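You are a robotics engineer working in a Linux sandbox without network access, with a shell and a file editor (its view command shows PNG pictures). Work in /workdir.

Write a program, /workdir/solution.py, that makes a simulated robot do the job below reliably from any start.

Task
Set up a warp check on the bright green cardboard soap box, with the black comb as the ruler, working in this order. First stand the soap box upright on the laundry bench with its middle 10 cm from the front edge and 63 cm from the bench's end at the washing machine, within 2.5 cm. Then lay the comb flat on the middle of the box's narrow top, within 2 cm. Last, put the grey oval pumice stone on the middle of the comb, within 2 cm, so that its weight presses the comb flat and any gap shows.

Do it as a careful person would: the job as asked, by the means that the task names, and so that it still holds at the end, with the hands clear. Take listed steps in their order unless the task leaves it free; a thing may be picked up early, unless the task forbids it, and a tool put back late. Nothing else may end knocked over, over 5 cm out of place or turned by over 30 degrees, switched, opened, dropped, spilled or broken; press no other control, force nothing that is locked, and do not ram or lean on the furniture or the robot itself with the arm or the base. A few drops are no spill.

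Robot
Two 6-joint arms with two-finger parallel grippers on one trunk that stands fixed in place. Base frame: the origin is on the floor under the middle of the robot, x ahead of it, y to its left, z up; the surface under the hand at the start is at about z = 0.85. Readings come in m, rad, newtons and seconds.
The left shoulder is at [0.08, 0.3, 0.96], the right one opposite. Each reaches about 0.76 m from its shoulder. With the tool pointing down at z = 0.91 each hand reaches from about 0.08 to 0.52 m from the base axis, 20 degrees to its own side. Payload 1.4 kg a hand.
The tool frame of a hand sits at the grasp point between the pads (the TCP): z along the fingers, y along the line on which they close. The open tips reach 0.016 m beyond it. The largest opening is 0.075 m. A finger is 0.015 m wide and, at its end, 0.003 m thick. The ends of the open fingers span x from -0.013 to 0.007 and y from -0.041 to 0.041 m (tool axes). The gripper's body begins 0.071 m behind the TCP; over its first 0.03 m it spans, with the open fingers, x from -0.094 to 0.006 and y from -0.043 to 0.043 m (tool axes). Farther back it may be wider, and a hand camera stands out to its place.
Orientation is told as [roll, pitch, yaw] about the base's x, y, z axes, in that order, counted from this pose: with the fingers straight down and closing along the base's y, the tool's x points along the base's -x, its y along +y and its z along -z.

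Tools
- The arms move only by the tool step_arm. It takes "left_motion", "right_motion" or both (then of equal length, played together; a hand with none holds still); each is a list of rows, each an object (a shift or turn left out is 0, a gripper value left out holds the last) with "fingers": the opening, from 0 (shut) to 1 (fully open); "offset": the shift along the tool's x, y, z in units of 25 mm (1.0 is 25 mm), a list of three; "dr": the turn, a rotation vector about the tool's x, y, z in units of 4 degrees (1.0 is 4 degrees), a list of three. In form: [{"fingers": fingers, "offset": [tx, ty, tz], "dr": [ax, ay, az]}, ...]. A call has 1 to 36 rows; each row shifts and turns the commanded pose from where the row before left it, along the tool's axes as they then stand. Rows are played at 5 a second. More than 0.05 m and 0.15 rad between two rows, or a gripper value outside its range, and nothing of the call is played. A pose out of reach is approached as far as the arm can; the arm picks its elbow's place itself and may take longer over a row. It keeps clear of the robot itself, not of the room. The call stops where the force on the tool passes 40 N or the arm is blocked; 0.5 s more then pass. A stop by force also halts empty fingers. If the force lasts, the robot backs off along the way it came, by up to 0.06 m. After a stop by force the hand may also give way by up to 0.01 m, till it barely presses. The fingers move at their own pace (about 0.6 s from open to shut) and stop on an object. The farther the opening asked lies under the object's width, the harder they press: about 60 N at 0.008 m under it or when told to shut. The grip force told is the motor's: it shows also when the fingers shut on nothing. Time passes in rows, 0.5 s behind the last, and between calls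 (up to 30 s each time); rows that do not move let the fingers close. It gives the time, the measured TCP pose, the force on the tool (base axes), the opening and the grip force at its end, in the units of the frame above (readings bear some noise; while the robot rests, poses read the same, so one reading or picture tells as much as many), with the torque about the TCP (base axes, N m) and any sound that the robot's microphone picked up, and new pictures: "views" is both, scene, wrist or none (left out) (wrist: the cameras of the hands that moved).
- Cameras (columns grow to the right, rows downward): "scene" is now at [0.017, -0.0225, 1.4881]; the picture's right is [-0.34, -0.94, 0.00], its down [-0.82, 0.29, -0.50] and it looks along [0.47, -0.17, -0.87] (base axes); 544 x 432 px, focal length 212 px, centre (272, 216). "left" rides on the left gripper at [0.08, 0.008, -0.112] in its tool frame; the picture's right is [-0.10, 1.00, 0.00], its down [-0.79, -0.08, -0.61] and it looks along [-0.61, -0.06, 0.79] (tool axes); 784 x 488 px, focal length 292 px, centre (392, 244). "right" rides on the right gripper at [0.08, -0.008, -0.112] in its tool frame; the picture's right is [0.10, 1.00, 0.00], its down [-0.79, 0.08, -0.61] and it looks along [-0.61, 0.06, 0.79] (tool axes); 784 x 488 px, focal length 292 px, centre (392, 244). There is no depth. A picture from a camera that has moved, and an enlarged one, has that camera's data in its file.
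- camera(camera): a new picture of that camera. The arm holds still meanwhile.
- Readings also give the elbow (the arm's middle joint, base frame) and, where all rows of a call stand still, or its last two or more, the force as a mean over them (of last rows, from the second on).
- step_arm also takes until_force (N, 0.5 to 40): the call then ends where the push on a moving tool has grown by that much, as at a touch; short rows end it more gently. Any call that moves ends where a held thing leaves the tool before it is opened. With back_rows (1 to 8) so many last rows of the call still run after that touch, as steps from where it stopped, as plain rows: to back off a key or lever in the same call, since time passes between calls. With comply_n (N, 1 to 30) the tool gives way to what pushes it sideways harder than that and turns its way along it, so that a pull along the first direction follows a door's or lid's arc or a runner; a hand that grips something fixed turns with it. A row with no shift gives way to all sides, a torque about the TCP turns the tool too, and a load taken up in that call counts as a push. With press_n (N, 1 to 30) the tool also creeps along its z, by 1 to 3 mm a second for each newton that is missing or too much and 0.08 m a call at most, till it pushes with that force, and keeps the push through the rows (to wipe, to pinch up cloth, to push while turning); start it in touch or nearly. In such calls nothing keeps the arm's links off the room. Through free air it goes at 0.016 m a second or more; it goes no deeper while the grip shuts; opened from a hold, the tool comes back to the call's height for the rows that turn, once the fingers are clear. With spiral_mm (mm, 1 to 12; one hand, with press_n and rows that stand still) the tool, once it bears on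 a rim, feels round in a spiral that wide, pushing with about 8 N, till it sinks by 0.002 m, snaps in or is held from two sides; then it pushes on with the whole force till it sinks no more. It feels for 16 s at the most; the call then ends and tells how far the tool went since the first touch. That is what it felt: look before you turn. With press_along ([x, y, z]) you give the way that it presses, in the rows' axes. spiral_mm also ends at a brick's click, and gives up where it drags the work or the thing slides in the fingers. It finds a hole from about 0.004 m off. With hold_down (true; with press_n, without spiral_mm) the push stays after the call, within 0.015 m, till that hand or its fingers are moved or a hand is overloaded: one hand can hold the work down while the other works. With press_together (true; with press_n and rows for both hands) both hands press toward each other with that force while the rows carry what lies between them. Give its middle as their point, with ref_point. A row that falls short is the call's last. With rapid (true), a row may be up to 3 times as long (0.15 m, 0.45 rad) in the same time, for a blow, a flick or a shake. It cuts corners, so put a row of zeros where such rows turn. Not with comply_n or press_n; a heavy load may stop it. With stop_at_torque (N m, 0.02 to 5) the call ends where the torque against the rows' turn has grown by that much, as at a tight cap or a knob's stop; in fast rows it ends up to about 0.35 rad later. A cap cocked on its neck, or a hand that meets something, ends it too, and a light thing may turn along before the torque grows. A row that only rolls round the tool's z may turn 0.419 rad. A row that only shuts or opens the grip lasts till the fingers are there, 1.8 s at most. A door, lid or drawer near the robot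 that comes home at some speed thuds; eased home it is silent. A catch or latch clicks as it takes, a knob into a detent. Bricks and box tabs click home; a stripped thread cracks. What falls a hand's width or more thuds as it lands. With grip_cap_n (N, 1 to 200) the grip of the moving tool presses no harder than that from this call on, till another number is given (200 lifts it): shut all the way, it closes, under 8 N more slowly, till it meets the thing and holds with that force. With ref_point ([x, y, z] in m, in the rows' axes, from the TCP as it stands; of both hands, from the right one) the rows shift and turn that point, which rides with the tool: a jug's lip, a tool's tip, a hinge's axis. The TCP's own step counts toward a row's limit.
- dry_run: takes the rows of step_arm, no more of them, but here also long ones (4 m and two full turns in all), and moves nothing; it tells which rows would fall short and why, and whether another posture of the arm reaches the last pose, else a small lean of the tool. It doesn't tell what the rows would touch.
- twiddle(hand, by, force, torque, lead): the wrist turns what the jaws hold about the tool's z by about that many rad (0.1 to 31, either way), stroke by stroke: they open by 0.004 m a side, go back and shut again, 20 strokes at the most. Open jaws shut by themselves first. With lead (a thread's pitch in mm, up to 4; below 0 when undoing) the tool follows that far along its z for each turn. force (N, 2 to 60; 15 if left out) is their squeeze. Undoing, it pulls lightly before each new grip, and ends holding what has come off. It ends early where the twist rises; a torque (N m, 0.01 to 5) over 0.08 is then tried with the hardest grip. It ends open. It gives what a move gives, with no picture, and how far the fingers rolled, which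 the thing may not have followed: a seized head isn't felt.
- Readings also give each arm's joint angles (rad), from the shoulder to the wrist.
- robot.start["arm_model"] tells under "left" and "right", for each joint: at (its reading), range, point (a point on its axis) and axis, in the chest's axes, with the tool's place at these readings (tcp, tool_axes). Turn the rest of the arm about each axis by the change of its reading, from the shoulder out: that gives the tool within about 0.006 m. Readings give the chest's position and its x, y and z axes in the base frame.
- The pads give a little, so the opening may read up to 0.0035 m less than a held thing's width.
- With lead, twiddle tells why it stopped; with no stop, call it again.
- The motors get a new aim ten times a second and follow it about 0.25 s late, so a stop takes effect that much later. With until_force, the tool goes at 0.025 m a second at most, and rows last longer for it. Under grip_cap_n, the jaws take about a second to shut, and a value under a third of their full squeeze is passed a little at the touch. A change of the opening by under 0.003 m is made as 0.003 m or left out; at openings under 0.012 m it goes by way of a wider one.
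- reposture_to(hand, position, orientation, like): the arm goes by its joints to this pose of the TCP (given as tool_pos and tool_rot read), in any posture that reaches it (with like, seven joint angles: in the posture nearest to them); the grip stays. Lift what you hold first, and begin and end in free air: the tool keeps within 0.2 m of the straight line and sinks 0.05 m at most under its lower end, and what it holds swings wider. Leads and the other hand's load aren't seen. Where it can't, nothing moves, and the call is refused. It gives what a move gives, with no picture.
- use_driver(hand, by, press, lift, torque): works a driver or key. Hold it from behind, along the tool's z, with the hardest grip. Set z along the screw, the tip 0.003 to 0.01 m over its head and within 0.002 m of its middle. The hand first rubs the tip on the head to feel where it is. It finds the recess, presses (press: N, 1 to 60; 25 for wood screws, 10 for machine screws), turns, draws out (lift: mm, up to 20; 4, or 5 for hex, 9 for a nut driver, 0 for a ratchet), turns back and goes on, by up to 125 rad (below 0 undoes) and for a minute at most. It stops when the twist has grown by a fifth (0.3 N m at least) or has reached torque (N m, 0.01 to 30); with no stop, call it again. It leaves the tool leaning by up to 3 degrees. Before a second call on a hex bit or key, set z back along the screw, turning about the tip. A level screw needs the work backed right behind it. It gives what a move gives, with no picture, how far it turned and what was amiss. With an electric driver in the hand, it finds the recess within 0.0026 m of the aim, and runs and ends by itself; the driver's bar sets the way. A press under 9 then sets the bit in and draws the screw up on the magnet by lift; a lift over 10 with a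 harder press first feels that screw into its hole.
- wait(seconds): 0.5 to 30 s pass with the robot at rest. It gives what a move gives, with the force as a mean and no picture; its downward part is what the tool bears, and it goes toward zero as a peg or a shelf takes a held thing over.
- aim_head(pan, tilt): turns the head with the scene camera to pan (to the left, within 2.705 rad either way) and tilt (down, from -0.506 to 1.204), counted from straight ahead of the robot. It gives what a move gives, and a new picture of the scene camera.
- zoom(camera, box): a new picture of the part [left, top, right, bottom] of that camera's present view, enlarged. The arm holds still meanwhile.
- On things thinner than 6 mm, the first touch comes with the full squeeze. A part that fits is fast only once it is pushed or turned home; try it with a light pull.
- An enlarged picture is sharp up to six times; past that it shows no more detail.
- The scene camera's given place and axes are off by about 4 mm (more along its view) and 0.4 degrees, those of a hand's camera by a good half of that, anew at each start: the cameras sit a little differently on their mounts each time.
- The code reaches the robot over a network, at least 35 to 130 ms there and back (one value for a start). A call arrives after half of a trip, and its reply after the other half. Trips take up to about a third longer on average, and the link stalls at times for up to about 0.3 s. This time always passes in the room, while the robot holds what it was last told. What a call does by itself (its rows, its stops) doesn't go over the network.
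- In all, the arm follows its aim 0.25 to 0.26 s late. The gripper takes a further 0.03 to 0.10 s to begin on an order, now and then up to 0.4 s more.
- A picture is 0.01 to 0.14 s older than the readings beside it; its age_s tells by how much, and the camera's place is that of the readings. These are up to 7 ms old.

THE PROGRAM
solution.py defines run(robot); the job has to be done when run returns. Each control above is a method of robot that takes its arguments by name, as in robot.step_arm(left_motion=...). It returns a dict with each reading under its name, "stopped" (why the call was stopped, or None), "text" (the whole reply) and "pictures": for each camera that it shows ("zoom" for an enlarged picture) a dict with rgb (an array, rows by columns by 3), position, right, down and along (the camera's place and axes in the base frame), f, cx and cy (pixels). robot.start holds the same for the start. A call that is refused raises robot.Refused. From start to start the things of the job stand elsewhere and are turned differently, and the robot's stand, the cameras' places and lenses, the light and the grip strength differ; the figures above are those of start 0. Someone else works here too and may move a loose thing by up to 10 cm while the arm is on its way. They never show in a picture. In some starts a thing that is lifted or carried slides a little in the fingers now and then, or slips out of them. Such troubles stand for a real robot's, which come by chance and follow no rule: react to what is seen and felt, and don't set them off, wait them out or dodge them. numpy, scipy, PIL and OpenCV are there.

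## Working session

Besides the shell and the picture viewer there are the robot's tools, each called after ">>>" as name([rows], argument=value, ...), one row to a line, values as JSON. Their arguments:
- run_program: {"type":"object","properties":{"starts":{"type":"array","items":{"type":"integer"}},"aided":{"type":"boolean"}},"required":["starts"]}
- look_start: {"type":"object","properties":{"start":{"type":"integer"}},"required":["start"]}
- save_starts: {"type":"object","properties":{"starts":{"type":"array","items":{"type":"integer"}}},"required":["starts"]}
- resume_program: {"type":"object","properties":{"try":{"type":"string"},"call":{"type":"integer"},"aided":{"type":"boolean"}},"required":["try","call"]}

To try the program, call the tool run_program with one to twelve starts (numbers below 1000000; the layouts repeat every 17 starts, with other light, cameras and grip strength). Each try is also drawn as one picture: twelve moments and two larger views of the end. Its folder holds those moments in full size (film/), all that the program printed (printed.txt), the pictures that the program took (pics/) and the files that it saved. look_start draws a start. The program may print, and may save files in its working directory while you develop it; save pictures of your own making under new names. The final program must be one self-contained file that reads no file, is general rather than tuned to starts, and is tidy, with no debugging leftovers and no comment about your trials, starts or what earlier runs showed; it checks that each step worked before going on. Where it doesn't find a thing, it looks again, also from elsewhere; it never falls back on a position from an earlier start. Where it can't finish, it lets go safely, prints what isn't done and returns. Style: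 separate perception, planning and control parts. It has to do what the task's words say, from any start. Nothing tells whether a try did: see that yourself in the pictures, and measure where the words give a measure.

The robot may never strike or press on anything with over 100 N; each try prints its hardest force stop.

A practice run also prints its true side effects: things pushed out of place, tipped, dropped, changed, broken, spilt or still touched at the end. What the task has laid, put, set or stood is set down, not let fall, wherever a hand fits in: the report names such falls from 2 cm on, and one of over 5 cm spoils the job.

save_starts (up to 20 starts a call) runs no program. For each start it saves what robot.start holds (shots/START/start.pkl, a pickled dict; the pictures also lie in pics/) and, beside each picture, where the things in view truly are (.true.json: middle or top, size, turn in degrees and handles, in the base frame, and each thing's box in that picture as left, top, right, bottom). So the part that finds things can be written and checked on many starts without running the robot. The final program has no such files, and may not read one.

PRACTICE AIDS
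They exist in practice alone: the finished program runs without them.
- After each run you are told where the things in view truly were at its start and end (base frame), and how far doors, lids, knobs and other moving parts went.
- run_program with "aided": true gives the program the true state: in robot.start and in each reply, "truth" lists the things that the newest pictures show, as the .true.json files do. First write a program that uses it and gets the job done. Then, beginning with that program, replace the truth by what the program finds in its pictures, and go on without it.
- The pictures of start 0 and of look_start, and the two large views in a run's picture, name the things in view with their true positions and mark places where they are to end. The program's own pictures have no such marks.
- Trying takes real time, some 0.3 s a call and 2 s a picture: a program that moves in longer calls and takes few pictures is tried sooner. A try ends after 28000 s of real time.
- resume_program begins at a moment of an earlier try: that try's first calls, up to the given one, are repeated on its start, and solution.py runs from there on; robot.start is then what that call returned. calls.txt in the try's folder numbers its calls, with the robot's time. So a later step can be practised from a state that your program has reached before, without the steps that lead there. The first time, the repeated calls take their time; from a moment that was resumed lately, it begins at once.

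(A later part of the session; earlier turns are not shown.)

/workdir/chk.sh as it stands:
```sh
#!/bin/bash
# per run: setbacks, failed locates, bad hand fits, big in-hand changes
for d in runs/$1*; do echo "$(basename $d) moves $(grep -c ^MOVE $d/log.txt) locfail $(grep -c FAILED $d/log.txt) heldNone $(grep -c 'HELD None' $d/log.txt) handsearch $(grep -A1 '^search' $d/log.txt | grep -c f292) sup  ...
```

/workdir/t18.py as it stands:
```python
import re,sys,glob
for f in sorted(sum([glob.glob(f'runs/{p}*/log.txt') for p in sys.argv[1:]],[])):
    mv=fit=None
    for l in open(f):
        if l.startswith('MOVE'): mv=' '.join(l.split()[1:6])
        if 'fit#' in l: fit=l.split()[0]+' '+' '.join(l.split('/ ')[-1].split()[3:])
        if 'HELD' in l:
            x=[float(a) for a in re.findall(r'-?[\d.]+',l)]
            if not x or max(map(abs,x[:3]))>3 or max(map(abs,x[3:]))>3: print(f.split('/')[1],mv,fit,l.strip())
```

>>> run_program(starts=[28,29,30,31,32,33,34,35,36,37,38,39])

```text
start 28: the program ran to its end; ended at 261 s after 135 calls; force stops 0; side effects: none; picture: runs/011_start28/film.png
truly, at the start (base frame, m): soap box middle [0.544, -0.039, 0.879], turned 0.0 degrees; laundry bench top [0.72, -0.005, 0.85], turned -90.0 degrees; comb middle [0.452, -0.35, 0.852], turned 0.0 degrees; pumice stone middle [0.585, 0.287, 0.864], turned 0.0 degrees; olive soap bar middle [0.67, -0.24, 0.865], turned -96.0 degrees; reading glasses middle [0.675, 0.37, 0.858], turned -86.0 degrees; bangle middle [0.68, 0.22, 0.854], turned -90.0 degrees; dosing cup middle [0.69, -0.36, 0.899], turned -90.0 degrees; finger ring middle [0.65, 0.14, 0.854], turned -90.0 degrees; cleaning cloth middle [0.487, -0.592, 0.851], its own corners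 [[0.371, -0.483, 0.851], [0.377, -0.701, 0.851], [0.597, -0.696, 0.851], [0.591, -0.478, 0.851]], 100% lying open; stain brush middle [0.665, -0.13, 0.867], turned -82.0 degrees; top peg drawer middle [0.571, 0.52, 0.656], slid to 0.0 (shut 0.0, open 0.43); rechargeable battery middle [0.675, 0.044, 0.857], turned -90.0 degrees; rechargeable battery middle [0.66, -0.036, 0.857], turned -90.0 degrees; capsule bowl middle [0.71, -0.52, 0.876], turned -90.0 degrees; top mending drawer middle [0.571, 0.04, 0.656], slid to 0.0 (shut 0.0, open 0.43)
truly, at the end (base frame, m): soap box middle [0.448, -0.147, 0.879], turned 0.0 degrees; laundry bench top [0.72, -0.005, 0.85], turned -90.0 degrees; comb middle [0.447, -0.147, 0.91], turned 0.0 degrees; pumice stone middle [0.449, -0.148, 0.926], turned -1.0 degrees; cleaning cloth middle [0.487, -0.592, 0.851], its own corners [[0.371, -0.483, 0.851], [0.377, -0.701, 0.851], [0.597, -0.696, 0.851], [0.591, -0.478, 0.851]], 100% lying open
truly, parts that move: top peg drawer slides from 0 (shut) to 430 (open) mm: 0 at the start, 0 to 0 on the way, 0 at the end; top mending drawer slides from 0 (shut) to 430 (open) mm: 0 at the start, 0 to 0 on the way, 0 at the end; right arm of the reading glasses turns from 0 (shut) to 92 (open) degrees: -0 at the start, -0 to -0 on the way, -0 at the end; left arm of the reading glasses turns from 0 (shut) to 92 (open) degrees: -0 at the start, -0 to -0 on the way, -0 at the end; ultrasonic start button slides from 0 (shut) to 3 (open) mm: -0 at the start, -0 to -0 on the way, -0 at the end; hand washer crank turns from 0 (shut) to 360 (open) degrees: 0 at the start, 0 to 0 on the way, 0 at the end; right charger spring contact slides from 0 (shut) to 4 (open) mm: -0 at the start, -0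 to -0 on the way, -0 at the end; dosing scale tare button slides from 0 (shut) to 2 (open) mm: -0 at the start, -0 to -0 on the way, -0 at the end
Looking again: the soap box is no longer where it was.
Looking again: the right arm stopped: stopped in row 6 (right hand): the held thing left the tool; the commanded pose is now the measured one.
The warp check is set up.

start 29: the program ran to its end; ended at 230 s after 118 calls; force stops 0; side effects: none; picture: runs/011_start29/film.png
truly, at the start (base frame, m): soap box middle [0.583, -0.04, 0.879], turned 0.0 degrees; laundry bench top [0.77, -0.055, 0.85], turned -90.0 degrees; comb middle [0.527, -0.342, 0.852], turned 0.0 degrees; pumice stone middle [0.444, 0.142, 0.864], turned 0.0 degrees; olive soap bar middle [0.72, -0.29, 0.865], turned -96.0 degrees; reading glasses middle [0.725, 0.32, 0.858], turned -86.0 degrees; right arm of the reading glasses middle [0.731, 0.321, 0.865], turned to -0.0 degrees (shut 0.0, open 92.0); left arm of the reading glasses middle [0.731, 0.32, 0.859], turned to -0.0 degrees (shut 0.0, open 92.0); stain brush middle [0.715, -0.18, 0.867], turned -82.0 degrees; bangle middle [0.73, 0.17, 0.854], turned -90.0 degrees; dosing cup middle [0.74, -0.41, 0.899], turned -90.0 degrees; top peg drawer middle [0.621, 0.47, 0.656], slid to 0.0 (shut 0.0, open 0.43); finger ring middle [0.7, 0.09, 0.854], turned -90.0 degrees; cleaning cloth middle [0.537, -0.642, 0.851], its own corners [[0.421, -0.533, 0.851], [0.427, -0.751, 0.851], [0.647, -0.746, 0.851], [0.641, -0.528, 0.851]], 100% lying open; rechargeable battery middle [0.71, -0.086, 0.857], turned -90.0 degrees; hand washer crank middle [0.735, 0.55, 0.967], turned to 0.0 degrees (shut 0.0, open 360.0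)
truly, at the end (base frame, m): soap box middle [0.498, -0.197, 0.879], turned 0.0 degrees; laundry bench top [0.77, -0.055, 0.85], turned -90.0 degrees; comb middle [0.496, -0.196, 0.91], turned 0.0 degrees; pumice stone middle [0.501, -0.197, 0.926], turned 0.0 degrees
truly, parts that move: right arm of the reading glasses turns from 0 (shut) to 92 (open) degrees: -0 at the start, -0 to -0 on the way, -0 at the end; left arm of the reading glasses turns from 0 (shut) to 92 (open) degrees: -0 at the start, -0 to -0 on the way, -0 at the end; top peg drawer slides from 0 (shut) to 430 (open) mm: 0 at the start, 0 to 0 on the way, 0 at the end; hand washer crank turns from 0 (shut) to 360 (open) degrees: 0 at the start, 0 to 0 on the way, 0 at the end; ultrasonic start button slides from 0 (shut) to 3 (open) mm: -0 at the start, -0 to -0 on the way, -0 at the end; top mending drawer slides from 0 (shut) to 430 (open) mm: 0 at the start, 0 to 0 on the way, 0 at the end; left charger spring contact slides from 0 (shut) to 4 (open) mm: -0 at the start, -0 to -0 on the way, -0 at the end; dosing scale tare button slides from 0 (shut) to 2 (open) mm: -0 at the start, -0 to -0 on the way, -0 at the end
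Looking again: the fingers didn't get down round the soap box.
The warp check is set up.

start 30: the program ran to its end; ended at 292 s after 135 calls; force stops 0; side effects: none; picture: runs/011_start30/film.png
truly, at the start (base frame, m): soap box middle [0.564, -0.007, 0.879], turned 0.0 degrees; laundry bench top [0.77, -0.005, 0.85], turned -90.0 degrees; comb middle [0.58, -0.353, 0.852], turned 0.0 degrees; pumice stone middle [0.569, 0.281, 0.864], turned 0.0 degrees; cleaning cloth middle [0.537, -0.592, 0.851], its own corners [[0.421, -0.483, 0.851], [0.427, -0.701, 0.851], [0.647, -0.696, 0.851], [0.641, -0.478, 0.851]], 100% lying open; olive soap bar middle [0.72, -0.24, 0.865], turned -96.0 degrees; reading glasses middle [0.725, 0.37, 0.858], turned -86.0 degrees; bangle middle [0.73, 0.22, 0.854], turned -90.0 degrees; dosing cup middle [0.74, -0.36, 0.899], turned -90.0 degrees; stain brush middle [0.715, -0.13, 0.867], turned -82.0 degrees; top peg drawer middle [0.621, 0.52, 0.656], slid to 0.0 (shut 0.0, open 0.43); rechargeable battery middle [0.71, -0.036, 0.857], turned -90.0 degrees; top mending drawer middle [0.621, 0.04, 0.656], slid to 0.0 (shut 0.0, open 0.43); rechargeable battery middle [0.725, 0.044, 0.857], turned -90.0 degrees; capsule bowl middle [0.76, -0.52, 0.876], turned -90.0 degrees; left detergent cupboard door middle [0.44, -0.343, 0.456], turned to 0.0 degrees (shut 0.0, open 105.0)
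truly, at the end (base frame, m): soap box middle [0.498, -0.148, 0.879], turned 0.0 degrees; laundry bench top [0.77, -0.005, 0.85], turned -90.0 degrees; comb middle [0.496, -0.147, 0.91], turned -1.0 degrees; pumice stone middle [0.5, -0.149, 0.926], turned -1.0 degrees
truly, parts that move: top peg drawer slides from 0 (shut) to 430 (open) mm: 0 at the start, 0 to 0 on the way, 0 at the end; top mending drawer slides from 0 (shut) to 430 (open) mm: 0 at the start, 0 to 0 on the way, 0 at the end; left detergent cupboard door turns from 0 (shut) to 105 (open) degrees: 0 at the start, 0 to 0 on the way, 0 at the end; right arm of the reading glasses turns from 0 (shut) to 92 (open) degrees: -0 at the start, -0 to -0 on the way, -0 at the end; left arm of the reading glasses turns from 0 (shut) to 92 (open) degrees: -0 at the start, -0 to -0 on the way, -0 at the end; ultrasonic start button slides from 0 (shut) to 3 (open) mm: -0 at the start, -0 to -0 on the way, -0 at the end; dosing scale tare button slides from 0 (shut) to 2 (open) mm: -0 at the start, -0 to -0 on the way, -0 at the end; right charger spring contact slides from 0 (shut) to 4 (open) mm: -0 at the start, -0 to -0 on the way, -0 at the end
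Looking again: the fingers didn't get down round the soap box.
The warp check is set up.

start 31: the program ran to its end; ended at 203 s after 106 calls; force stops 0; side effects: none; picture: runs/011_start31/film.png
truly, at the start (base frame, m): soap box middle [0.493, -0.076, 0.879], turned 0.0 degrees; laundry bench top [0.72, -0.055, 0.85], turned -90.0 degrees; comb middle [0.502, -0.423, 0.852], turned 0.0 degrees; pumice stone middle [0.446, 0.304, 0.864], turned 0.0 degrees; olive soap bar middle [0.67, -0.29, 0.865], turned -96.0 degrees; reading glasses middle [0.675, 0.32, 0.858], turned -86.0 degrees; right arm of the reading glasses middle [0.681, 0.321, 0.865], turned to -0.0 degrees (shut 0.0, open 92.0); left arm of the reading glasses middle [0.681, 0.32, 0.859], turned to -0.0 degrees (shut 0.0, open 92.0); stain brush middle [0.665, -0.18, 0.867], turned -82.0 degrees; bangle middle [0.68, 0.17, 0.854], turned -90.0 degrees; dosing cup middle [0.69, -0.41, 0.899], turned -90.0 degrees; finger ring middle [0.65, 0.09, 0.854], turned -90.0 degrees; top peg drawer middle [0.571, 0.47, 0.656], slid to 0.0 (shut 0.0, open 0.43); rechargeable battery middle [0.66, -0.086, 0.857], turned -90.0 degrees; cleaning cloth middle [0.487, -0.642, 0.851], its own corners [[0.371, -0.533, 0.851], [0.377, -0.751, 0.851], [0.597, -0.746, 0.851], [0.591, -0.528, 0.851]], 100% lying open; ultrasonic start button middle [0.786, 0.286, 0.883], slid to -0.0 (shut 0.0, open 0.003)
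truly, at the end (base frame, m): soap box middle [0.448, -0.196, 0.879], turned 0.0 degrees; laundry bench top [0.72, -0.055, 0.85], turned -90.0 degrees; comb middle [0.445, -0.196, 0.91], turned 0.0 degrees; pumice stone middle [0.449, -0.196, 0.926], turned 0.0 degrees
truly, parts that move: right arm of the reading glasses turns from 0 (shut) to 92 (open) degrees: -0 at the start, -0 to -0 on the way, -0 at the end; left arm of the reading glasses turns from 0 (shut) to 92 (open) degrees: -0 at the start, -0 to -0 on the way, -0 at the end; top peg drawer slides from 0 (shut) to 430 (open) mm: 0 at the start, 0 to 0 on the way, 0 at the end; ultrasonic start button slides from 0 (shut) to 3 (open) mm: -0 at the start, -0 to -0 on the way, -0 at the end; hand washer crank turns from 0 (shut) to 360 (open) degrees: 0 at the start, 0 to 0 on the way, 0 at the end; top mending drawer slides from 0 (shut) to 430 (open) mm: 0 at the start, 0 to 0 on the way, 0 at the end; left charger spring contact slides from 0 (shut) to 4 (open) mm: -0 at the start, -0 to -0 on the way, -0 at the end; right charger spring contact slides from 0 (shut) to 4 (open) mm: -0 at the start, -0 to -0 on the way, -0 at the end
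The warp check is set up.

start 32: the program ran to its end; ended at 202 s after 106 calls; force stops 0; side effects: none; picture: runs/011_start32/film.png
truly, at the start (base frame, m): soap box middle [0.491, 0.058, 0.879], turned 0.0 degrees; laundry bench top [0.72, 0.045, 0.85], turned -90.0 degrees; comb middle [0.501, -0.178, 0.852], turned 0.0 degrees; pumice stone middle [0.438, 0.38, 0.864], turned 0.0 degrees; cleaning cloth middle [0.487, -0.542, 0.851], its own corners [[0.371, -0.433, 0.851], [0.377, -0.651, 0.851], [0.597, -0.646, 0.851], [0.591, -0.428, 0.851]], 100% lying open; finger ring middle [0.65, 0.19, 0.854], turned -90.0 degrees; bangle middle [0.68, 0.27, 0.854], turned -90.0 degrees; dosing cup middle [0.69, -0.31, 0.899], turned -90.0 degrees; olive soap bar middle [0.67, -0.19, 0.865], turned -96.0 degrees; stain brush middle [0.665, -0.08, 0.867], turned -82.0 degrees; rechargeable battery middle [0.675, 0.094, 0.857], turned -90.0 degrees; capsule bowl middle [0.71, -0.47, 0.876], turned -90.0 degrees; top mending drawer middle [0.571, 0.09, 0.656], slid to 0.0 (shut 0.0, open 0.43); rechargeable battery middle [0.66, 0.014, 0.857], turned -90.0 degrees; top peg drawer middle [0.571, 0.57, 0.656], slid to 0.0 (shut 0.0, open 0.43); left detergent cupboard door middle [0.39, -0.293, 0.456], turned to 0.0 degrees (shut 0.0, open 105.0)
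truly, at the end (base frame, m): soap box middle [0.449, -0.098, 0.879], turned 0.0 degrees; laundry bench top [0.72, 0.045, 0.85], turned -90.0 degrees; comb middle [0.446, -0.097, 0.91], turned 0.0 degrees; pumice stone middle [0.451, -0.097, 0.926], turned 0.0 degrees; cleaning cloth middle [0.487, -0.542, 0.851], its own corners [[0.371, -0.433, 0.851], [0.377, -0.651, 0.851], [0.597, -0.646, 0.851], [0.591, -0.428, 0.851]], 100% lying open
truly, parts that move: top mending drawer slides from 0 (shut) to 430 (open) mm: 0 at the start, 0 to 0 on the way, 0 at the end; top peg drawer slides from 0 (shut) to 430 (open) mm: 0 at the start, 0 to 0 on the way, 0 at the end; left detergent cupboard door turns from 0 (shut) to 105 (open) degrees: 0 at the start, 0 to 0 on the way, 0 at the end; right arm of the reading glasses turns from 0 (shut) to 92 (open) degrees: -0 at the start, -0 to -0 on the way, -0 at the end; left arm of the reading glasses turns from 0 (shut) to 92 (open) degrees: -0 at the start, -0 to -0 on the way, -0 at the end; dosing scale tare button slides from 0 (shut) to 2 (open) mm: -0 at the start, -0 to -0 on the way, -0 at the end; left charger spring contact slides from 0 (shut) to 4 (open) mm: -0 at the start, -0 to -0 on the way, -0 at the end; hand washer crank turns from 0 (shut) to 360 (open) degrees: 0 at the start, 0 to 0 on the way, 0 at the end
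The warp check is set up.

start 33: the program ran to its end; ended at 212 s after 112 calls; force stops 0; side effects: none; picture: runs/011_start33/film.png
truly, at the start (base frame, m): soap box middle [0.479, -0.036, 0.879], turned 0.0 degrees; laundry bench top [0.72, -0.005, 0.85], turned -90.0 degrees; comb middle [0.448, -0.34, 0.852], turned 0.0 degrees; pumice stone middle [0.577, 0.22, 0.864], turned 0.0 degrees; olive soap bar middle [0.67, -0.24, 0.865], turned -96.0 degrees; reading glasses middle [0.675, 0.37, 0.858], turned -86.0 degrees; bangle middle [0.68, 0.22, 0.854], turned -90.0 degrees; dosing cup middle [0.69, -0.36, 0.899], turned -90.0 degrees; finger ring middle [0.65, 0.14, 0.854], turned -90.0 degrees; cleaning cloth middle [0.487, -0.592, 0.851], its own corners [[0.371, -0.483, 0.851], [0.377, -0.701, 0.851], [0.597, -0.696, 0.851], [0.591, -0.478, 0.851]], 100% lying open; stain brush middle [0.665, -0.13, 0.867], turned -82.0 degrees; top peg drawer middle [0.571, 0.52, 0.656], slid to 0.0 (shut 0.0, open 0.43); rechargeable battery middle [0.66, -0.036, 0.857], turned -90.0 degrees; rechargeable battery middle [0.675, 0.044, 0.857], turned -90.0 degrees; capsule bowl middle [0.71, -0.52, 0.876], turned -90.0 degrees; top mending drawer middle [0.571, 0.04, 0.656], slid to 0.0 (shut 0.0, open 0.43)
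truly, at the end (base frame, m): soap box middle [0.447, -0.147, 0.879], turned 2.0 degrees; laundry bench top [0.72, -0.005, 0.85], turned -90.0 degrees; comb middle [0.445, -0.146, 0.91], turned 1.0 degrees; pumice stone middle [0.449, -0.146, 0.926], turned 1.0 degrees; cleaning cloth middle [0.487, -0.592, 0.851], its own corners [[0.371, -0.483, 0.851], [0.377, -0.701, 0.851], [0.597, -0.696, 0.851], [0.591, -0.478, 0.851]], 100% lying open
truly, parts that move: top peg drawer slides from 0 (shut) to 430 (open) mm: 0 at the start, 0 to 0 on the way, 0 at the end; top mending drawer slides from 0 (shut) to 430 (open) mm: 0 at the start, 0 to 0 on the way, 0 at the end; ultrasonic start button slides from 0 (shut) to 3 (open) mm: -0 at the start, -0 to -0 on the way, -0 at the end; hand washer crank turns from 0 (shut) to 360 (open) degrees: 0 at the start, 0 to 0 on the way, 0 at the end; right charger spring contact slides from 0 (shut) to 4 (open) mm: -0 at the start, -0 to -0 on the way, -0 at the end; right arm of the reading glasses turns from 0 (shut) to 92 (open) degrees: -0 at the start, -0 to -0 on the way, -0 at the end; left arm of the reading glasses turns from 0 (shut) to 92 (open) degrees: -0 at the start, -0 to -0 on the way, -0 at the end; dosing scale tare button slides from 0 (shut) to 2 (open) mm: -0 at the start, -0 to -0 on the way, -0 at the end
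Looking again: the soap box is no longer where it was.
The warp check is set up.

start 34: the program ran to its end; ended at 258 s after 121 calls; force stops 0; side effects: none; picture: runs/011_start34/film.png
truly, at the start (base frame, m): soap box middle [0.544, 0.018, 0.879], turned 0.0 degrees; laundry bench top [0.72, -0.005, 0.85], turned -90.0 degrees; comb middle [0.541, -0.223, 0.852], turned 0.0 degrees; pumice stone middle [0.428, 0.121, 0.864], turned 0.0 degrees; olive soap bar middle [0.67, -0.24, 0.865], turned -96.0 degrees; reading glasses middle [0.675, 0.37, 0.858], turned -86.0 degrees; bangle middle [0.68, 0.22, 0.854], turned -90.0 degrees; dosing cup middle [0.69, -0.36, 0.899], turned -90.0 degrees; finger ring middle [0.65, 0.14, 0.854], turned -90.0 degrees; cleaning cloth middle [0.487, -0.592, 0.851], its own corners [[0.371, -0.483, 0.851], [0.377, -0.701, 0.851], [0.597, -0.696, 0.851], [0.591, -0.478, 0.851]], 100% lying open; stain brush middle [0.665, -0.13, 0.867], turned -82.0 degrees; top peg drawer middle [0.571, 0.52, 0.656], slid to 0.0 (shut 0.0, open 0.43); rechargeable battery middle [0.66, -0.036, 0.857], turned -90.0 degrees; rechargeable battery middle [0.675, 0.044, 0.857], turned -90.0 degrees; capsule bowl middle [0.71, -0.52, 0.876], turned -90.0 degrees; top mending drawer middle [0.571, 0.04, 0.656], slid to 0.0 (shut 0.0, open 0.43)
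truly, at the end (base frame, m): soap box middle [0.447, -0.146, 0.879], turned -18.0 degrees; laundry bench top [0.72, -0.005, 0.85], turned -90.0 degrees; comb middle [0.444, -0.145, 0.91], turned -19.0 degrees; pumice stone middle [0.446, -0.147, 0.926], turned -18.0 degrees; cleaning cloth middle [0.487, -0.592, 0.851], its own corners [[0.371, -0.483, 0.851], [0.377, -0.701, 0.851], [0.597, -0.696, 0.851], [0.591, -0.478, 0.851]], 100% lying open
truly, parts that move: top peg drawer slides from 0 (shut) to 430 (open) mm: 0 at the start, 0 to 0 on the way, 0 at the end; top mending drawer slides from 0 (shut) to 430 (open) mm: 0 at the start, 0 to 0 on the way, 0 at the end; right arm of the reading glasses turns from 0 (shut) to 92 (open) degrees: -0 at the start, -0 to -0 on the way, -0 at the end; left arm of the reading glasses turns from 0 (shut) to 92 (open) degrees: -0 at the start, -0 to -0 on the way, -0 at the end; ultrasonic start button slides from 0 (shut) to 3 (open) mm: -0 at the start, -0 to -0 on the way, -0 at the end; hand washer crank turns from 0 (shut) to 360 (open) degrees: 0 at the start, 0 to 0 on the way, 0 at the end; left charger spring contact slides from 0 (shut) to 4 (open) mm: -0 at the start, -0 to -0 on the way, -0 at the end; dosing scale tare button slides from 0 (shut) to 2 (open) mm: -0 at the start, -0 to -0 on the way, -0 at the end
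Looking again: the soap box is no longer where it was.
The warp check is set up.

start 35: the program ran to its end; ended at 206 s after 107 calls; force stops 0; side effects: none; picture: runs/011_start35/film.png
truly, at the start (base frame, m): soap box middle [0.487, -0.072, 0.879], turned 0.0 degrees; laundry bench top [0.72, -0.055, 0.85], turned -90.0 degrees; comb middle [0.443, -0.388, 0.852], turned 0.0 degrees; pumice stone middle [0.542, 0.054, 0.864], turned 0.0 degrees; olive soap bar middle [0.67, -0.29, 0.865], turned -96.0 degrees; reading glasses middle [0.675, 0.32, 0.858], turned -86.0 degrees; right arm of the reading glasses middle [0.681, 0.321, 0.865], turned to -0.0 degrees (shut 0.0, open 92.0); left arm of the reading glasses middle [0.681, 0.32, 0.859], turned to -0.0 degrees (shut 0.0, open 92.0); stain brush middle [0.665, -0.18, 0.867], turned -82.0 degrees; bangle middle [0.68, 0.17, 0.854], turned -90.0 degrees; dosing cup middle [0.69, -0.41, 0.899], turned -90.0 degrees; top peg drawer middle [0.571, 0.47, 0.656], slid to 0.0 (shut 0.0, open 0.43); finger ring middle [0.65, 0.09, 0.854], turned -90.0 degrees; rechargeable battery middle [0.66, -0.086, 0.857], turned -90.0 degrees; cleaning cloth middle [0.487, -0.642, 0.851], its own corners [[0.371, -0.533, 0.851], [0.377, -0.751, 0.851], [0.597, -0.746, 0.851], [0.591, -0.528, 0.851]], 100% lying open; ultrasonic start button middle [0.786, 0.286, 0.883], slid to -0.0 (shut 0.0, open 0.003)
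truly, at the end (base frame, m): soap box middle [0.448, -0.197, 0.879], turned 0.0 degrees; laundry bench top [0.72, -0.055, 0.85], turned -90.0 degrees; comb middle [0.447, -0.197, 0.91], turned 0.0 degrees; pumice stone middle [0.452, -0.197, 0.926], turned 0.0 degrees; cleaning cloth middle [0.487, -0.642, 0.851], its own corners [[0.371, -0.533, 0.851], [0.377, -0.751, 0.851], [0.597, -0.746, 0.851], [0.591, -0.528, 0.851]], 100% lying open
truly, parts that move: right arm of the reading glasses turns from 0 (shut) to 92 (open) degrees: -0 at the start, -0 to -0 on the way, -0 at the end; left arm of the reading glasses turns from 0 (shut) to 92 (open) degrees: -0 at the start, -0 to -0 on the way, -0 at the end; top peg drawer slides from 0 (shut) to 430 (open) mm: 0 at the start, 0 to 0 on the way, 0 at the end; ultrasonic start button slides from 0 (shut) to 3 (open) mm: -0 at the start, -0 to -0 on the way, -0 at the end; hand washer crank turns from 0 (shut) to 360 (open) degrees: 0 at the start, 0 to 0 on the way, 0 at the end; top mending drawer slides from 0 (shut) to 430 (open) mm: 0 at the start, 0 to 0 on the way, 0 at the end; left charger spring contact slides from 0 (shut) to 4 (open) mm: -0 at the start, -0 to -0 on the way, -0 at the end; right charger spring contact slides from 0 (shut) to 4 (open) mm: -0 at the start, -0 to -0 on the way, -0 at the end
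The warp check is set up.

start 36: the program ran to its end; ended at 197 s after 105 calls; force stops 0; side effects: none; picture: runs/011_start36/film.png
truly, at the start (base frame, m): soap box middle [0.489, -0.04, 0.879], turned 0.0 degrees; laundry bench top [0.67, -0.005, 0.85], turned -90.0 degrees; comb middle [0.457, -0.327, 0.852], turned 0.0 degrees; pumice stone middle [0.409, 0.253, 0.864], turned 0.0 degrees; olive soap bar middle [0.62, -0.24, 0.865], turned -96.0 degrees; dosing cup middle [0.64, -0.36, 0.899], turned -90.0 degrees; stain brush middle [0.615, -0.13, 0.867], turned -82.0 degrees; cleaning cloth middle [0.437, -0.592, 0.851], its own corners [[0.321, -0.483, 0.851], [0.327, -0.701, 0.851], [0.547, -0.696, 0.851], [0.541, -0.478, 0.851]], 100% lying open; reading glasses middle [0.625, 0.37, 0.858], turned -86.0 degrees; bangle middle [0.63, 0.22, 0.854], turned -90.0 degrees; capsule bowl middle [0.66, -0.52, 0.876], turned -90.0 degrees; rechargeable battery middle [0.61, -0.036, 0.857], turned -90.0 degrees; top peg drawer middle [0.521, 0.52, 0.656], slid to 0.0 (shut 0.0, open 0.43); top mending drawer middle [0.521, 0.04, 0.656], slid to 0.0 (shut 0.0, open 0.43); rechargeable battery middle [0.625, 0.044, 0.857], turned -90.0 degrees; right charger spring contact middle [0.747, -0.054, 0.873], slid to -0.0 (shut 0.0, open 0.004)
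truly, at the end (base frame, m): soap box middle [0.398, -0.146, 0.879], turned 1.0 degrees; laundry bench top [0.67, -0.005, 0.85], turned -90.0 degrees; comb middle [0.396, -0.146, 0.91], turned 0.0 degrees; pumice stone middle [0.399, -0.147, 0.926], turned 0.0 degrees; cleaning cloth middle [0.437, -0.592, 0.851], its own corners [[0.321, -0.483, 0.851], [0.327, -0.701, 0.851], [0.547, -0.696, 0.851], [0.541, -0.478, 0.851]], 100% lying open
truly, parts that move: top peg drawer slides from 0 (shut) to 430 (open) mm: 0 at the start, 0 to 0 on the way, 0 at the end; top mending drawer slides from 0 (shut) to 430 (open) mm: 0 at the start, 0 to 0 on the way, 0 at the end; right charger spring contact slides from 0 (shut) to 4 (open) mm: -0 at the start, -0 to -0 on the way, -0 at the end; dosing scale tare button slides from 0 (shut) to 2 (open) mm: -0 at the start, -0 to -0 on the way, -0 at the end; hand washer crank turns from 0 (shut) to 360 (open) degrees: 0 at the start, 0 to 0 on the way, 0 at the end; left charger spring contact slides from 0 (shut) to 4 (open) mm: -0 at the start, -0 to -0 on the way, -0 at the end; left detergent cupboard door turns from 0 (shut) to 105 (open) degrees: 0 at the start, 0 to 0 on the way, 0 at the end; right arm of the reading glasses turns from 0 (shut) to 92 (open) degrees: -0 at the start, -0 to -0 on the way, -0 at the end
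The warp check is set up.

start 37: the program ran to its end; ended at 247 s after 132 calls; force stops 0; side effects: none; picture: runs/011_start37/film.png
truly, at the start (base frame, m): soap box middle [0.506, -0.042, 0.879], turned 0.0 degrees; laundry bench top [0.72, -0.005, 0.85], turned -90.0 degrees; comb middle [0.498, -0.31, 0.852], turned 0.0 degrees; pumice stone middle [0.485, 0.277, 0.864], turned 0.0 degrees; olive soap bar middle [0.67, -0.24, 0.865], turned -96.0 degrees; reading glasses middle [0.675, 0.37, 0.858], turned -86.0 degrees; bangle middle [0.68, 0.22, 0.854], turned -90.0 degrees; dosing cup middle [0.69, -0.36, 0.899], turned -90.0 degrees; finger ring middle [0.65, 0.14, 0.854], turned -90.0 degrees; cleaning cloth middle [0.487, -0.592, 0.851], its own corners [[0.371, -0.483, 0.851], [0.377, -0.701, 0.851], [0.597, -0.696, 0.851], [0.591, -0.478, 0.851]], 100% lying open; stain brush middle [0.665, -0.13, 0.867], turned -82.0 degrees; top peg drawer middle [0.571, 0.52, 0.656], slid to 0.0 (shut 0.0, open 0.43); rechargeable battery middle [0.66, -0.036, 0.857], turned -90.0 degrees; rechargeable battery middle [0.675, 0.044, 0.857], turned -90.0 degrees; capsule bowl middle [0.71, -0.52, 0.876], turned -90.0 degrees; top mending drawer middle [0.571, 0.04, 0.656], slid to 0.0 (shut 0.0, open 0.43)
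truly, at the end (base frame, m): soap box middle [0.448, -0.148, 0.879], turned 0.0 degrees; laundry bench top [0.72, -0.005, 0.85], turned -90.0 degrees; comb middle [0.444, -0.149, 0.91], turned 0.0 degrees; pumice stone middle [0.448, -0.149, 0.926], turned 0.0 degrees; cleaning cloth middle [0.487, -0.592, 0.851], its own corners [[0.371, -0.483, 0.851], [0.377, -0.701, 0.851], [0.597, -0.696, 0.851], [0.591, -0.478, 0.851]], 100% lying open
truly, parts that move: top peg drawer slides from 0 (shut) to 430 (open) mm: 0 at the start, 0 to 0 on the way, 0 at the end; top mending drawer slides from 0 (shut) to 430 (open) mm: 0 at the start, 0 to 0 on the way, 0 at the end; right arm of the reading glasses turns from 0 (shut) to 92 (open) degrees: -0 at the start, -0 to -0 on the way, -0 at the end; left arm of the reading glasses turns from 0 (shut) to 92 (open) degrees: -0 at the start, -0 to -0 on the way, -0 at the end; ultrasonic start button slides from 0 (shut) to 3 (open) mm: -0 at the start, -0 to -0 on the way, -0 at the end; hand washer crank turns from 0 (shut) to 360 (open) degrees: 0 at the start, 0 to 0 on the way, 0 at the end; left charger spring contact slides from 0 (shut) to 4 (open) mm: -0 at the start, -0 to -0 on the way, -0 at the end; dosing scale tare button slides from 0 (shut) to 2 (open) mm: -0 at the start, -0 to -0 on the way, -0 at the end
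Looking again: the pumice stone is no longer where it was.
Looking again: the right arm stopped: stopped in row 8 (right hand): the held thing left the tool; the commanded pose is now the measured one.
The warp check is set up.

start 38: the program ran to its end; ended at 239 s after 125 calls; force stops 0; side effects: none; picture: runs/011_start38/film.png
truly, at the start (base frame, m): soap box middle [0.546, -0.056, 0.879], turned 0.0 degrees; laundry bench top [0.72, -0.055, 0.85], turned -90.0 degrees; comb middle [0.423, -0.402, 0.852], turned 0.0 degrees; pumice stone middle [0.512, 0.207, 0.864], turned 0.0 degrees; olive soap bar middle [0.67, -0.29, 0.865], turned -96.0 degrees; reading glasses middle [0.675, 0.32, 0.858], turned -86.0 degrees; right arm of the reading glasses middle [0.681, 0.321, 0.865], turned to -0.0 degrees (shut 0.0, open 92.0); stain brush middle [0.665, -0.18, 0.867], turned -82.0 degrees; dosing cup middle [0.69, -0.41, 0.899], turned -90.0 degrees; bangle middle [0.68, 0.17, 0.854], turned -90.0 degrees; finger ring middle [0.65, 0.09, 0.854], turned -90.0 degrees; top peg drawer middle [0.571, 0.47, 0.656], slid to 0.0 (shut 0.0, open 0.43); rechargeable battery middle [0.66, -0.086, 0.857], turned -90.0 degrees; cleaning cloth middle [0.487, -0.642, 0.851], its own corners [[0.371, -0.533, 0.851], [0.377, -0.751, 0.851], [0.597, -0.746, 0.851], [0.591, -0.528, 0.851]], 100% lying open; hand washer crank middle [0.685, 0.55, 0.967], turned to 0.0 degrees (shut 0.0, open 360.0); rechargeable battery middle [0.675, -0.006, 0.857], turned -90.0 degrees
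truly, at the end (base frame, m): soap box middle [0.449, -0.198, 0.879], turned 1.0 degrees; laundry bench top [0.72, -0.055, 0.85], turned -90.0 degrees; comb middle [0.447, -0.197, 0.91], turned 0.0 degrees; pumice stone middle [0.45, -0.199, 0.926], turned 0.0 degrees; cleaning cloth middle [0.487, -0.642, 0.851], its own corners [[0.371, -0.533, 0.851], [0.377, -0.751, 0.851], [0.597, -0.746, 0.851], [0.591, -0.528, 0.851]], 100% lying open
truly, parts that move: right arm of the reading glasses turns from 0 (shut) to 92 (open) degrees: -0 at the start, -0 to -0 on the way, -0 at the end; top peg drawer slides from 0 (shut) to 430 (open) mm: 0 at the start, 0 to 0 on the way, 0 at the end; hand washer crank turns from 0 (shut) to 360 (open) degrees: 0 at the start, 0 to 0 on the way, 0 at the end; ultrasonic start button slides from 0 (shut) to 3 (open) mm: -0 at the start, -0 to -0 on the way, -0 at the end; top mending drawer slides from 0 (shut) to 430 (open) mm: 0 at the start, 0 to 0 on the way, 0 at the end; left arm of the reading glasses turns from 0 (shut) to 92 (open) degrees: -0 at the start, -0 to -0 on the way, -0 at the end; left charger spring contact slides from 0 (shut) to 4 (open) mm: -0 at the start, -0 to -0 on the way, -0 at the end; right charger spring contact slides from 0 (shut) to 4 (open) mm: -0 at the start, -0 to -0 on the way, -0 at the end
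Looking again: the left arm stopped: stopped in row 10 (left hand): the held thing left the tool; the commanded pose is now the measured one.
The warp check is set up.

start 39: the program ran to its end; ended at 196 s after 104 calls; force stops 0; side effects: none; picture: runs/011_start39/film.png
truly, at the start (base frame, m): soap box middle [0.473, -0.012, 0.879], turned 0.0 degrees; laundry bench top [0.72, -0.005, 0.85], turned -90.0 degrees; comb middle [0.534, -0.27, 0.852], turned 0.0 degrees; pumice stone middle [0.552, 0.14, 0.864], turned 0.0 degrees; olive soap bar middle [0.67, -0.24, 0.865], turned -96.0 degrees; reading glasses middle [0.675, 0.37, 0.858], turned -86.0 degrees; bangle middle [0.68, 0.22, 0.854], turned -90.0 degrees; dosing cup middle [0.69, -0.36, 0.899], turned -90.0 degrees; finger ring middle [0.65, 0.14, 0.854], turned -90.0 degrees; cleaning cloth middle [0.487, -0.592, 0.851], its own corners [[0.371, -0.483, 0.851], [0.377, -0.701, 0.851], [0.597, -0.696, 0.851], [0.591, -0.478, 0.851]], 100% lying open; stain brush middle [0.665, -0.13, 0.867], turned -82.0 degrees; top peg drawer middle [0.571, 0.52, 0.656], slid to 0.0 (shut 0.0, open 0.43); rechargeable battery middle [0.66, -0.036, 0.857], turned -90.0 degrees; rechargeable battery middle [0.675, 0.044, 0.857], turned -90.0 degrees; capsule bowl middle [0.71, -0.52, 0.876], turned -90.0 degrees; top mending drawer middle [0.571, 0.04, 0.656], slid to 0.0 (shut 0.0, open 0.43)
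truly, at the end (base frame, m): soap box middle [0.448, -0.148, 0.879], turned 0.0 degrees; laundry bench top [0.72, -0.005, 0.85], turned -90.0 degrees; comb middle [0.445, -0.148, 0.91], turned 0.0 degrees; pumice stone middle [0.449, -0.15, 0.926], turned -1.0 degrees; cleaning cloth middle [0.487, -0.592, 0.851], its own corners [[0.371, -0.483, 0.851], [0.377, -0.701, 0.851], [0.597, -0.696, 0.851], [0.591, -0.478, 0.851]], 100% lying open
truly, parts that move: top peg drawer slides from 0 (shut) to 430 (open) mm: 0 at the start, 0 to 0 on the way, 0 at the end; top mending drawer slides from 0 (shut) to 430 (open) mm: 0 at the start, 0 to 0 on the way, 0 at the end; ultrasonic start button slides from 0 (shut) to 3 (open) mm: -0 at the start, -0 to -0 on the way, -0 at the end; hand washer crank turns from 0 (shut) to 360 (open) degrees: 0 at the start, 0 to 0 on the way, 0 at the end; right arm of the reading glasses turns from 0 (shut) to 92 (open) degrees: -0 at the start, -0 to -0 on the way, -0 at the end; left arm of the reading glasses turns from 0 (shut) to 92 (open) degrees: -0 at the start, -0 to -0 on the way, -0 at the end; dosing scale tare button slides from 0 (shut) to 2 (open) mm: -0 at the start, -0 to -0 on the way, -0 at the end; left charger spring contact slides from 0 (shut) to 4 (open) mm: -0 at the start, -0 to -0 on the way, -0 at the end
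The warp check is set up.
```

```bash
cd /workdir; ./chk.sh 011 | cut -c1-200; for s in 29 30; do echo == $s; awk '/^MOVE/{n++} n>=1&&n<=2' runs/011_start$s/log.txt | cut -c1-190 | head -42; done
```

```text
011_start28 moves 6 locfail 0 heldNone 0 handsearch 1 sup 0.94 1.0  rel -0.5 0.3 0.3 1.8 
011_start29 moves 5 locfail 0 heldNone 0 handsearch 0 sup 0.94 1.0  rel 1.5 3.8 0.6 1.6 
011_start30 moves 5 locfail 0 heldNone 0 handsearch 6 sup 0.94 1.0  rel 2.6 2.8 0.1 1.1 
011_start31 moves 4 locfail 0 heldNone 0 handsearch 0 sup 0.94 1.0  rel -0.3 0.1 0.9 1.1 
011_start32 moves 4 locfail 0 heldNone 0 handsearch 0 sup 0.97 1.0  rel 2.4 -0.7 0.5 2.4 
011_start33 moves 5 locfail 0 heldNone 0 handsearch 0 sup 0.91 1.0  rel -0.1 1.1 -0.1 3.0 
011_start34 moves 5 locfail 0 heldNone 0 handsearch 3 sup 1.0 1.0  rel 0.8 -0.9 0.3 1.5 
011_start35 moves 4 locfail 0 heldNone 0 handsearch 0 sup 0.92 1.0  rel -0.3 0.1 0.6 2.9 
011_start36 moves 4 locfail 0 heldNone 0 handsearch 0 sup 0.94 1.0  rel 0.0 0.3 0.4 1.4 
011_start37 moves 6 locfail 0 heldNone 1 handsearch 0 sup 0.92 1.0  rel -0.3 -0.7 2.8 1.4 
011_start38 moves 5 locfail 0 heldNone 0 handsearch 0 sup 0.88 1.0  rel 0.2 0.8 0.2 2.7 
011_start39 moves 4 locfail 0 heldNone 0 handsearch 0 sup 0.97 1.0  rel -0.3 -0.4 3.2 2.1 
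011_start31 left pumice stone tilt 22 fit#41 87/90 0.84 L0.94 HELD 3.3 0.0 6.5 / 0.0 -0.9 -0.0
011_start37 left pumice stone tilt 22 fit#47 90/97 0.84 L0.90 HELD 6.2 0.1 14.1 / 0.0 0.7 -0.0
011_start37 left pumice stone tilt 22 fit#49 73/98 0.87 L0.60 BAD HELD None
011_start37 left pumice stone tilt 22 fit#51 89/96 0.86 L0.86 HELD 3.5 -0.0 -5.6 / 0.0 3.0 -0.0
011_start39 left pumice stone tilt 22 fit#40 93/96 0.77 L0.96 HELD 5.5 -0.0 11.1 / 0.0 0.1 -0.0
== 29
MOVE right soap box tilt 42 to [0.496, -0.196, 0.879] y-0.0 merit -1.1
  play r t39.5 n27 at [0.524, -0.0397, 0.968] lag -3.7 0.1 2.3 / 0.2 0.0 0.1 F[-3.4, -1.8, -0.8] w0.064 g0.0 
   see r err -5.1 3.1 2.7 / -0.5 -1.2 0.9 shift None (373, 355) 
   fit#6 soap box f292 0.8 0.2 0.0 / 0.0 0.0 0.1 113/120 0.97 L0.91 
  play r t42.2 n7 at [0.5468, -0.0409, 0.9365] lag -3.3 -1.1 3.1 / -0.3 0.2 -0.1 F[-6.3, -4.2, -1.9] w0.064 g0.0 
   see r err -5.4 3.5 2.9 / -0.5 -1.2 1.0 shift None (352, 331) 
   fit#7 soap box f292 0.0 0.0 0.0 / 0.0 0.0 0.2 120/120 0.97 L1.00 
  play r t44.9 n8 at [0.577, -0.0388, 0.8929] lag -2.8 0.3 4.2 / -0.4 -0.2 -0.2 F[-8.4, -4.9, -1.1] w0.064 g0.0 
   see r err -5.4 3.3 2.9 / -0.6 -1.3 0.9 shift None (121, 114) 
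   fit#8 soap box f292 0.2 -0.2 0.0 / 0.0 0.0 -0.7 106/106 0.97 L1.00 
  play r t46.7 n4 at [0.5799, -0.0387, 0.8913] lag 0.6 1.6 9.8 / 0.1 -1.0 -0.3 F[-0.2, 0.2, 1.9] w0.064 g0.0 
  play r t48.1 n4 at [0.577, -0.0403, 0.8834] lag 1.0 1.3 7.4 / -0.1 -0.6 -0.2 F[0.6, 1.0, 0.6] w0.064 g0.1 
  play r t49.7 n4 at [0.5748, -0.0411, 0.8775] lag -0.7 0.2 -0.9 / -0.3 -0.0 0.1 F[3.5, 3.0, 0.3] w0.064 g0.1 
  play r t51.5 n3 at [0.5744, -0.0408, 0.8775] lag -1.1 0.5 -0.9 / -0.4 -0.0 0.1 F[-0.2, -0.1, 0.1] w0.075 g0.0 
  play r t54.1 n10 at [0.5451, -0.0402, 0.9242] lag 2.5 0.7 -6.4 / 0.1 0.3 0.2 F[5.3, 3.8, 0.3] w0.075 g0.0 
PRINT Looking again: the fingers didn't get down round the soap box.
  play r t60.3 n28 at [0.0868, -0.5202, 0.9848] lag 0.3 -1.9 -0.1 / -0.4 0.1 -0.0 F[0.8, -3.2, 1.2] w0.075 g0.0 
   fit#9 pumice stone f1294 -0.0 -0.0 0.0 / 0.0 0.0 -0.1 113/120 0.77 L0.91 
   fit#10 comb f1248 -0.3 0.1 0.0 / 0.0 0.0 -0.0 106/120 0.92 L0.55 
   fit#11 soap box f1289 -0.9 0.0 0.0 / 0.0 0.0 0.4 120/120 0.95 L1.00 
WORLD pumi [0.4412, 0.1419, 0.864] y0.8 miss inf; comb [0.5255, -0.3408, 0.852] y0.5 miss inf; soap [0.5797, -0.0403, 0.879] y-0.5 miss 176.8; 11
MOVE right soap box tilt 42 to [0.496, -0.196, 0.879] y-0.0 merit -1.3
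  play r t68.4 n27 at [0.525, -0.0422, 0.9702] lag -2.8 -2.4 4.4 / 0.2 0.0 -0.0 F[3.3, 2.5, 1.7] w0.064 g0.1 
   see r err -5.8 3.0 2.4 / -0.6 -1.1 0.9 shift None (358, 329) 
   fit#12 soap box f292 0.6 0.3 0.0 / 0.0 0.0 0.3 113/120 0.97 L0.91 
  play r t71.0 n7 at [0.5453, -0.0381, 0.9341] lag -3.9 -0.7 2.8 / -0.2 -0.1 -0.0 F[-5.7, -2.3, -2.0] w0.064 g0.0 
   see r err -5.8 3.3 2.8 / -0.6 -1.2 1.0 shift None (337, 317) 
   fit#13 soap box f292 0.1 -0.0 0.0 / 0.0 0.0 -0.1 120/120 0.97 L1.00 
  play r t73.7 n8 at [0.577, -0.0389, 0.8934] lag -3.4 0.4 4.5 / -0.2 -0.2 -0.1 F[-6.4, -3.8, -0.8] w0.064 g0.0 
   see r err -5.1 2.9 2.8 / -0.6 -1.3 1.0 shift None (128, 123) 
   fit#14 soap box f292 0.3 0.2 0.0 / 0.0 0.0 0.1 106/106 0.97 L1.00 
  play r t75.5 n4 at [0.5793, -0.0382, 0.8886] lag -0.6 2.2 7.3 / -0.0 -1.0 -0.2 F[1.8, 2.0, 0.2] w0.064 g0.2 
  play r t76.9 n4 at [0.578, -0.0399, 0.8861] lag 0.9 2.3 7.6 / 0.2 -1.2 -0.3 F[0.9, 1.5, 1.3] w0.064 g0.1 
  play r t78.3 n4 at [0.5765, -0.0405, 0.8837] lag 0.9 1.8 5.5 / 0.3 -0.9 0.1 F[1.5, 0.8, 1.4] w0.064 g0.0 
  play r t82.3 n7 at [0.5741, -0.041, 0.8826] lag -1.5 1.3 4.3 / 0.1 -0.3 0.2 F[3.2, 1.7, 2.1] w0.0338 g13.4 
   see r err -5.2 3.1 2.7 / -0.6 -1.2 0.9 shift None (98, 96) 
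   fit#15 soap box f292 -0.0 -0.2 0.0 / 0.0 0.0 -0.1 66/69 0.97 L0.91 
 GRASP off -2.5 -0.9 -3.4 / -0.1 0.9 0.5 fit 0.0 -0.2 -0.0 / 0.1 0.0 0.1
   fit#16 soap box f292 0.4 0.0 -0.5 / -0.0 0.2 -0.0 66/69 0.98 L0.91 
 HELD -0.0 0.0 0.6 / 0.1 0.2 -0.0
  play r t85.3 n10 at [0.5184, -0.1317, 0.8907] lag -6.3 -0.5 -14.8 / -1.0 2.5 -0.3 F[4.1, 2.9, -1.4] w0.0338 g13.9 
   see r err -4.9 3.0 2.8 / -0.6 -1.2 1.0 shift None (130, 126) 
== 30
MOVE right soap box tilt 36 to [0.5, -0.145, 0.879] y-0.0 merit -0.7
  play r t38.0 n28 at [0.5117, -0.0069, 0.9697] lag -2.0 -0.8 3.6 / 0.3 0.2 -0.1 F[1.8, 2.0, 1.3] w0.0641 g0.1 
   see r err 2.7 -12.5 -14.8 / -4.8 5.0 3.7 shift None (439, 406) 
   fit#6 soap box f292 0.8 -0.0 0.0 / 0.0 0.0 0.2 120/120 0.97 L1.00 
  play r t40.5 n6 at [0.5325, -0.0044, 0.9358] lag -2.4 0.3 3.8 / -0.5 -0.2 0.1 F[-5.4, -4.4, -1.4] w0.0641 g0.0 
   see r err 2.6 -11.3 -15.1 / -4.9 4.8 3.8 shift None (401, 361) 
   fit#7 soap box f292 0.1 -0.2 0.0 / 0.0 0.0 -0.3 113/120 0.97 L0.92 
  play r t42.5 n4 at [0.5347, -0.0051, 0.9358] lag -0.2 1.2 3.7 / -0.2 -0.4 0.1 F[2.3, 2.8, 1.1] w0.0641 g0.2 
   see r err 2.6 -11.3 -15.9 / -4.9 4.8 3.8 shift None (399, 362) 
   fit#8 soap box f292 -0.1 0.1 0.0 / 0.0 0.0 0.1 114/120 0.97 L0.93 
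  play r t45.2 n8 at [0.5591, -0.0078, 0.8925] lag -3.6 -0.1 4.1 / -0.0 -0.2 -0.2 F[-5.3, -3.6, -1.1] w0.0641 g0.1 
   see r err 2.2 -11.2 -15.5 / -4.7 4.8 3.8 shift [ 1.4  1.6 -2. ] (219, 213) 
   fit#9 soap box f292 0.1 -0.0 0.0 / 0.0 0.0 -0.0 110/110 0.98 L1.00 
  play r t47.0 n4 at [0.5638, -0.0058, 0.8864] lag -2.4 0.5 4.3 / 0.2 -0.1 -0.1 F[-3.1, -2.1, 0.4] w0.0641 g0.2 
  play r t48.4 n4 at [0.5644, -0.0051, 0.8867] lag -0.7 1.8 4.8 / 0.4 -0.2 0.1 F[1.7, 1.5, 1.0] w0.0641 g0.0 
  play r t49.8 n4 at [0.5612, -0.007, 0.8777] lag -1.8 1.2 -3.8 / 0.1 0.5 0.2 F[3.4, 2.2, 0.5] w0.0641 g0.1 
  play r t50.9 n3 at [0.561, -0.007, 0.8774] lag -2.0 1.3 -4.1 / -0.0 0.5 0.1 F[0.3, 0.5, -0.5] w0.0749 g0.0 
  play r t53.3 n9 at [0.5315, -0.0066, 0.9242] lag 2.3 0.3 -6.2 / 0.0 0.2 0.3 F[6.1, 4.0, 1.5] w0.0749 g0.1 
PRINT Looking again: the fingers didn't get down round the soap box.
  play r t59.6 n29 at [0.0864, -0.5217, 0.9849] lag -0.1 -3.3 -0.2 / -0.6 0.2 -0.0 F[0.7, -1.8, 1.8] w0.0749 g0.1 
   fit#10 pumice stone f1284 -0.1 0.1 0.0 / 0.0 0.0 -0.1 111/120 0.69 L0.90 
   fit#11 comb f1279 0.0 0.0 0.0 / 0.0 0.0 0.0 108/120 0.93 L0.56 
   fit#12 soap box f1279 -0.9 0.1 0.0 / 0.0 0.0 0.1 120/120 0.98 L1.00 
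WORLD pumi [0.5706, 0.2816, 0.864] y0.2 miss inf; comb [0.5824, -0.3513, 0.852] y-0.1 miss inf; soap [0.565, -0.0063, 0.879] y-0.2 miss 153.2; 9
MOVE right soap box tilt 36 to [0.5, -0.145, 0.879] y-0.0 merit -1.0
  play r t66.6 n28 at [0.5129, -0.0052, 0.9718] lag -1.0 0.8 5.8 / 0.5 -0.5 -0.1 F[-0.6, 0.0, 0.8] w0.0641 g0.0 
   see r err 3.1 -12.0 -15.6 / -5.0 4.7 3.7 shift None (406, 374) 
   fit#13 soap box f292 0.7 -0.0 0.0 / 0.0 0.0 0.1 116/120 0.97 L0.95 
  play r t69.1 n7 at [0.5296, -0.0072, 0.934] lag -3.7 0.1 3.5 / -0.2 -0.0 0.0 F[-5.3, -3.0, -0.8] w0.0641 g0.0 
   see r err 2.6 -11.4 -14.9 / -4.8 4.8 3.8 shift None (408, 372) 
   fit#14 soap box f292 0.1 -0.1 0.0 / 0.0 0.0 -0.2 113/120 0.97 L0.92 
  play r t71.0 n4 at [0.5342, -0.0059, 0.9361] lag -2.3 0.2 3.5 / 0.0 -0.1 0.2 F[-3.1, -1.8, -0.6] w0.0641 g0.0 
   see r err 2.4 -11.1 -15.6 / -4.8 4.7 3.8 shift None (402, 363) 
   fit#15 soap box f292 -0.1 -0.1 0.0 / 0.0 0.0 -0.1 114/120 0.97 L0.93 
  play r t73.7 n8 at [0.5606, -0.0063, 0.8926] lag -4.0 0.6 3.8 / -0.1 0.0 -0.3 F[-6.0, -4.4, -1.1] w0.0641 g0.1 
   see r err 2.5 -11.3 -15.2 / -4.6 4.8 3.8 shift [ 1.2  1.6 -1.9] (215, 208) 
   fit#16 soap box f292 0.1 0.2 0.0 / 0.0 0.0 0.3 112/117 0.97 L0.92 
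  play r t75.6 n4 at [0.5656, -0.0048, 0.8921] lag -1.2 2.1 9.8 / 0.2 -0.6 -0.3 F[-0.8, 0.1, 1.6] w0.0641 g0.0 
  play r t76.9 n4 at [0.5637, -0.0068, 0.8816] lag 0.1 1.8 5.2 / 0.3 -0.5 -0.1 F[2.2, 1.2, 0.9] w0.0641 g0.1 
  play r t78.3 n4 at [0.5625, -0.0073, 0.8804] lag 0.1 1.0 -0.5 / 0.2 -0.2 0.1 F[0.6, -0.8, -0.5] w0.0641 g0.1 
  play r t82.2 n7 at [0.5622, -0.0065, 0.8826] lag -0.2 1.8 1.7 / 0.2 -0.2 0.1 F[-5.8, -3.8, -0.1] w0.0338 g15.9 
   see r err 2.8 -11.9 -15.5 / -4.6 4.8 3.8 shift None (175, 172) 
```

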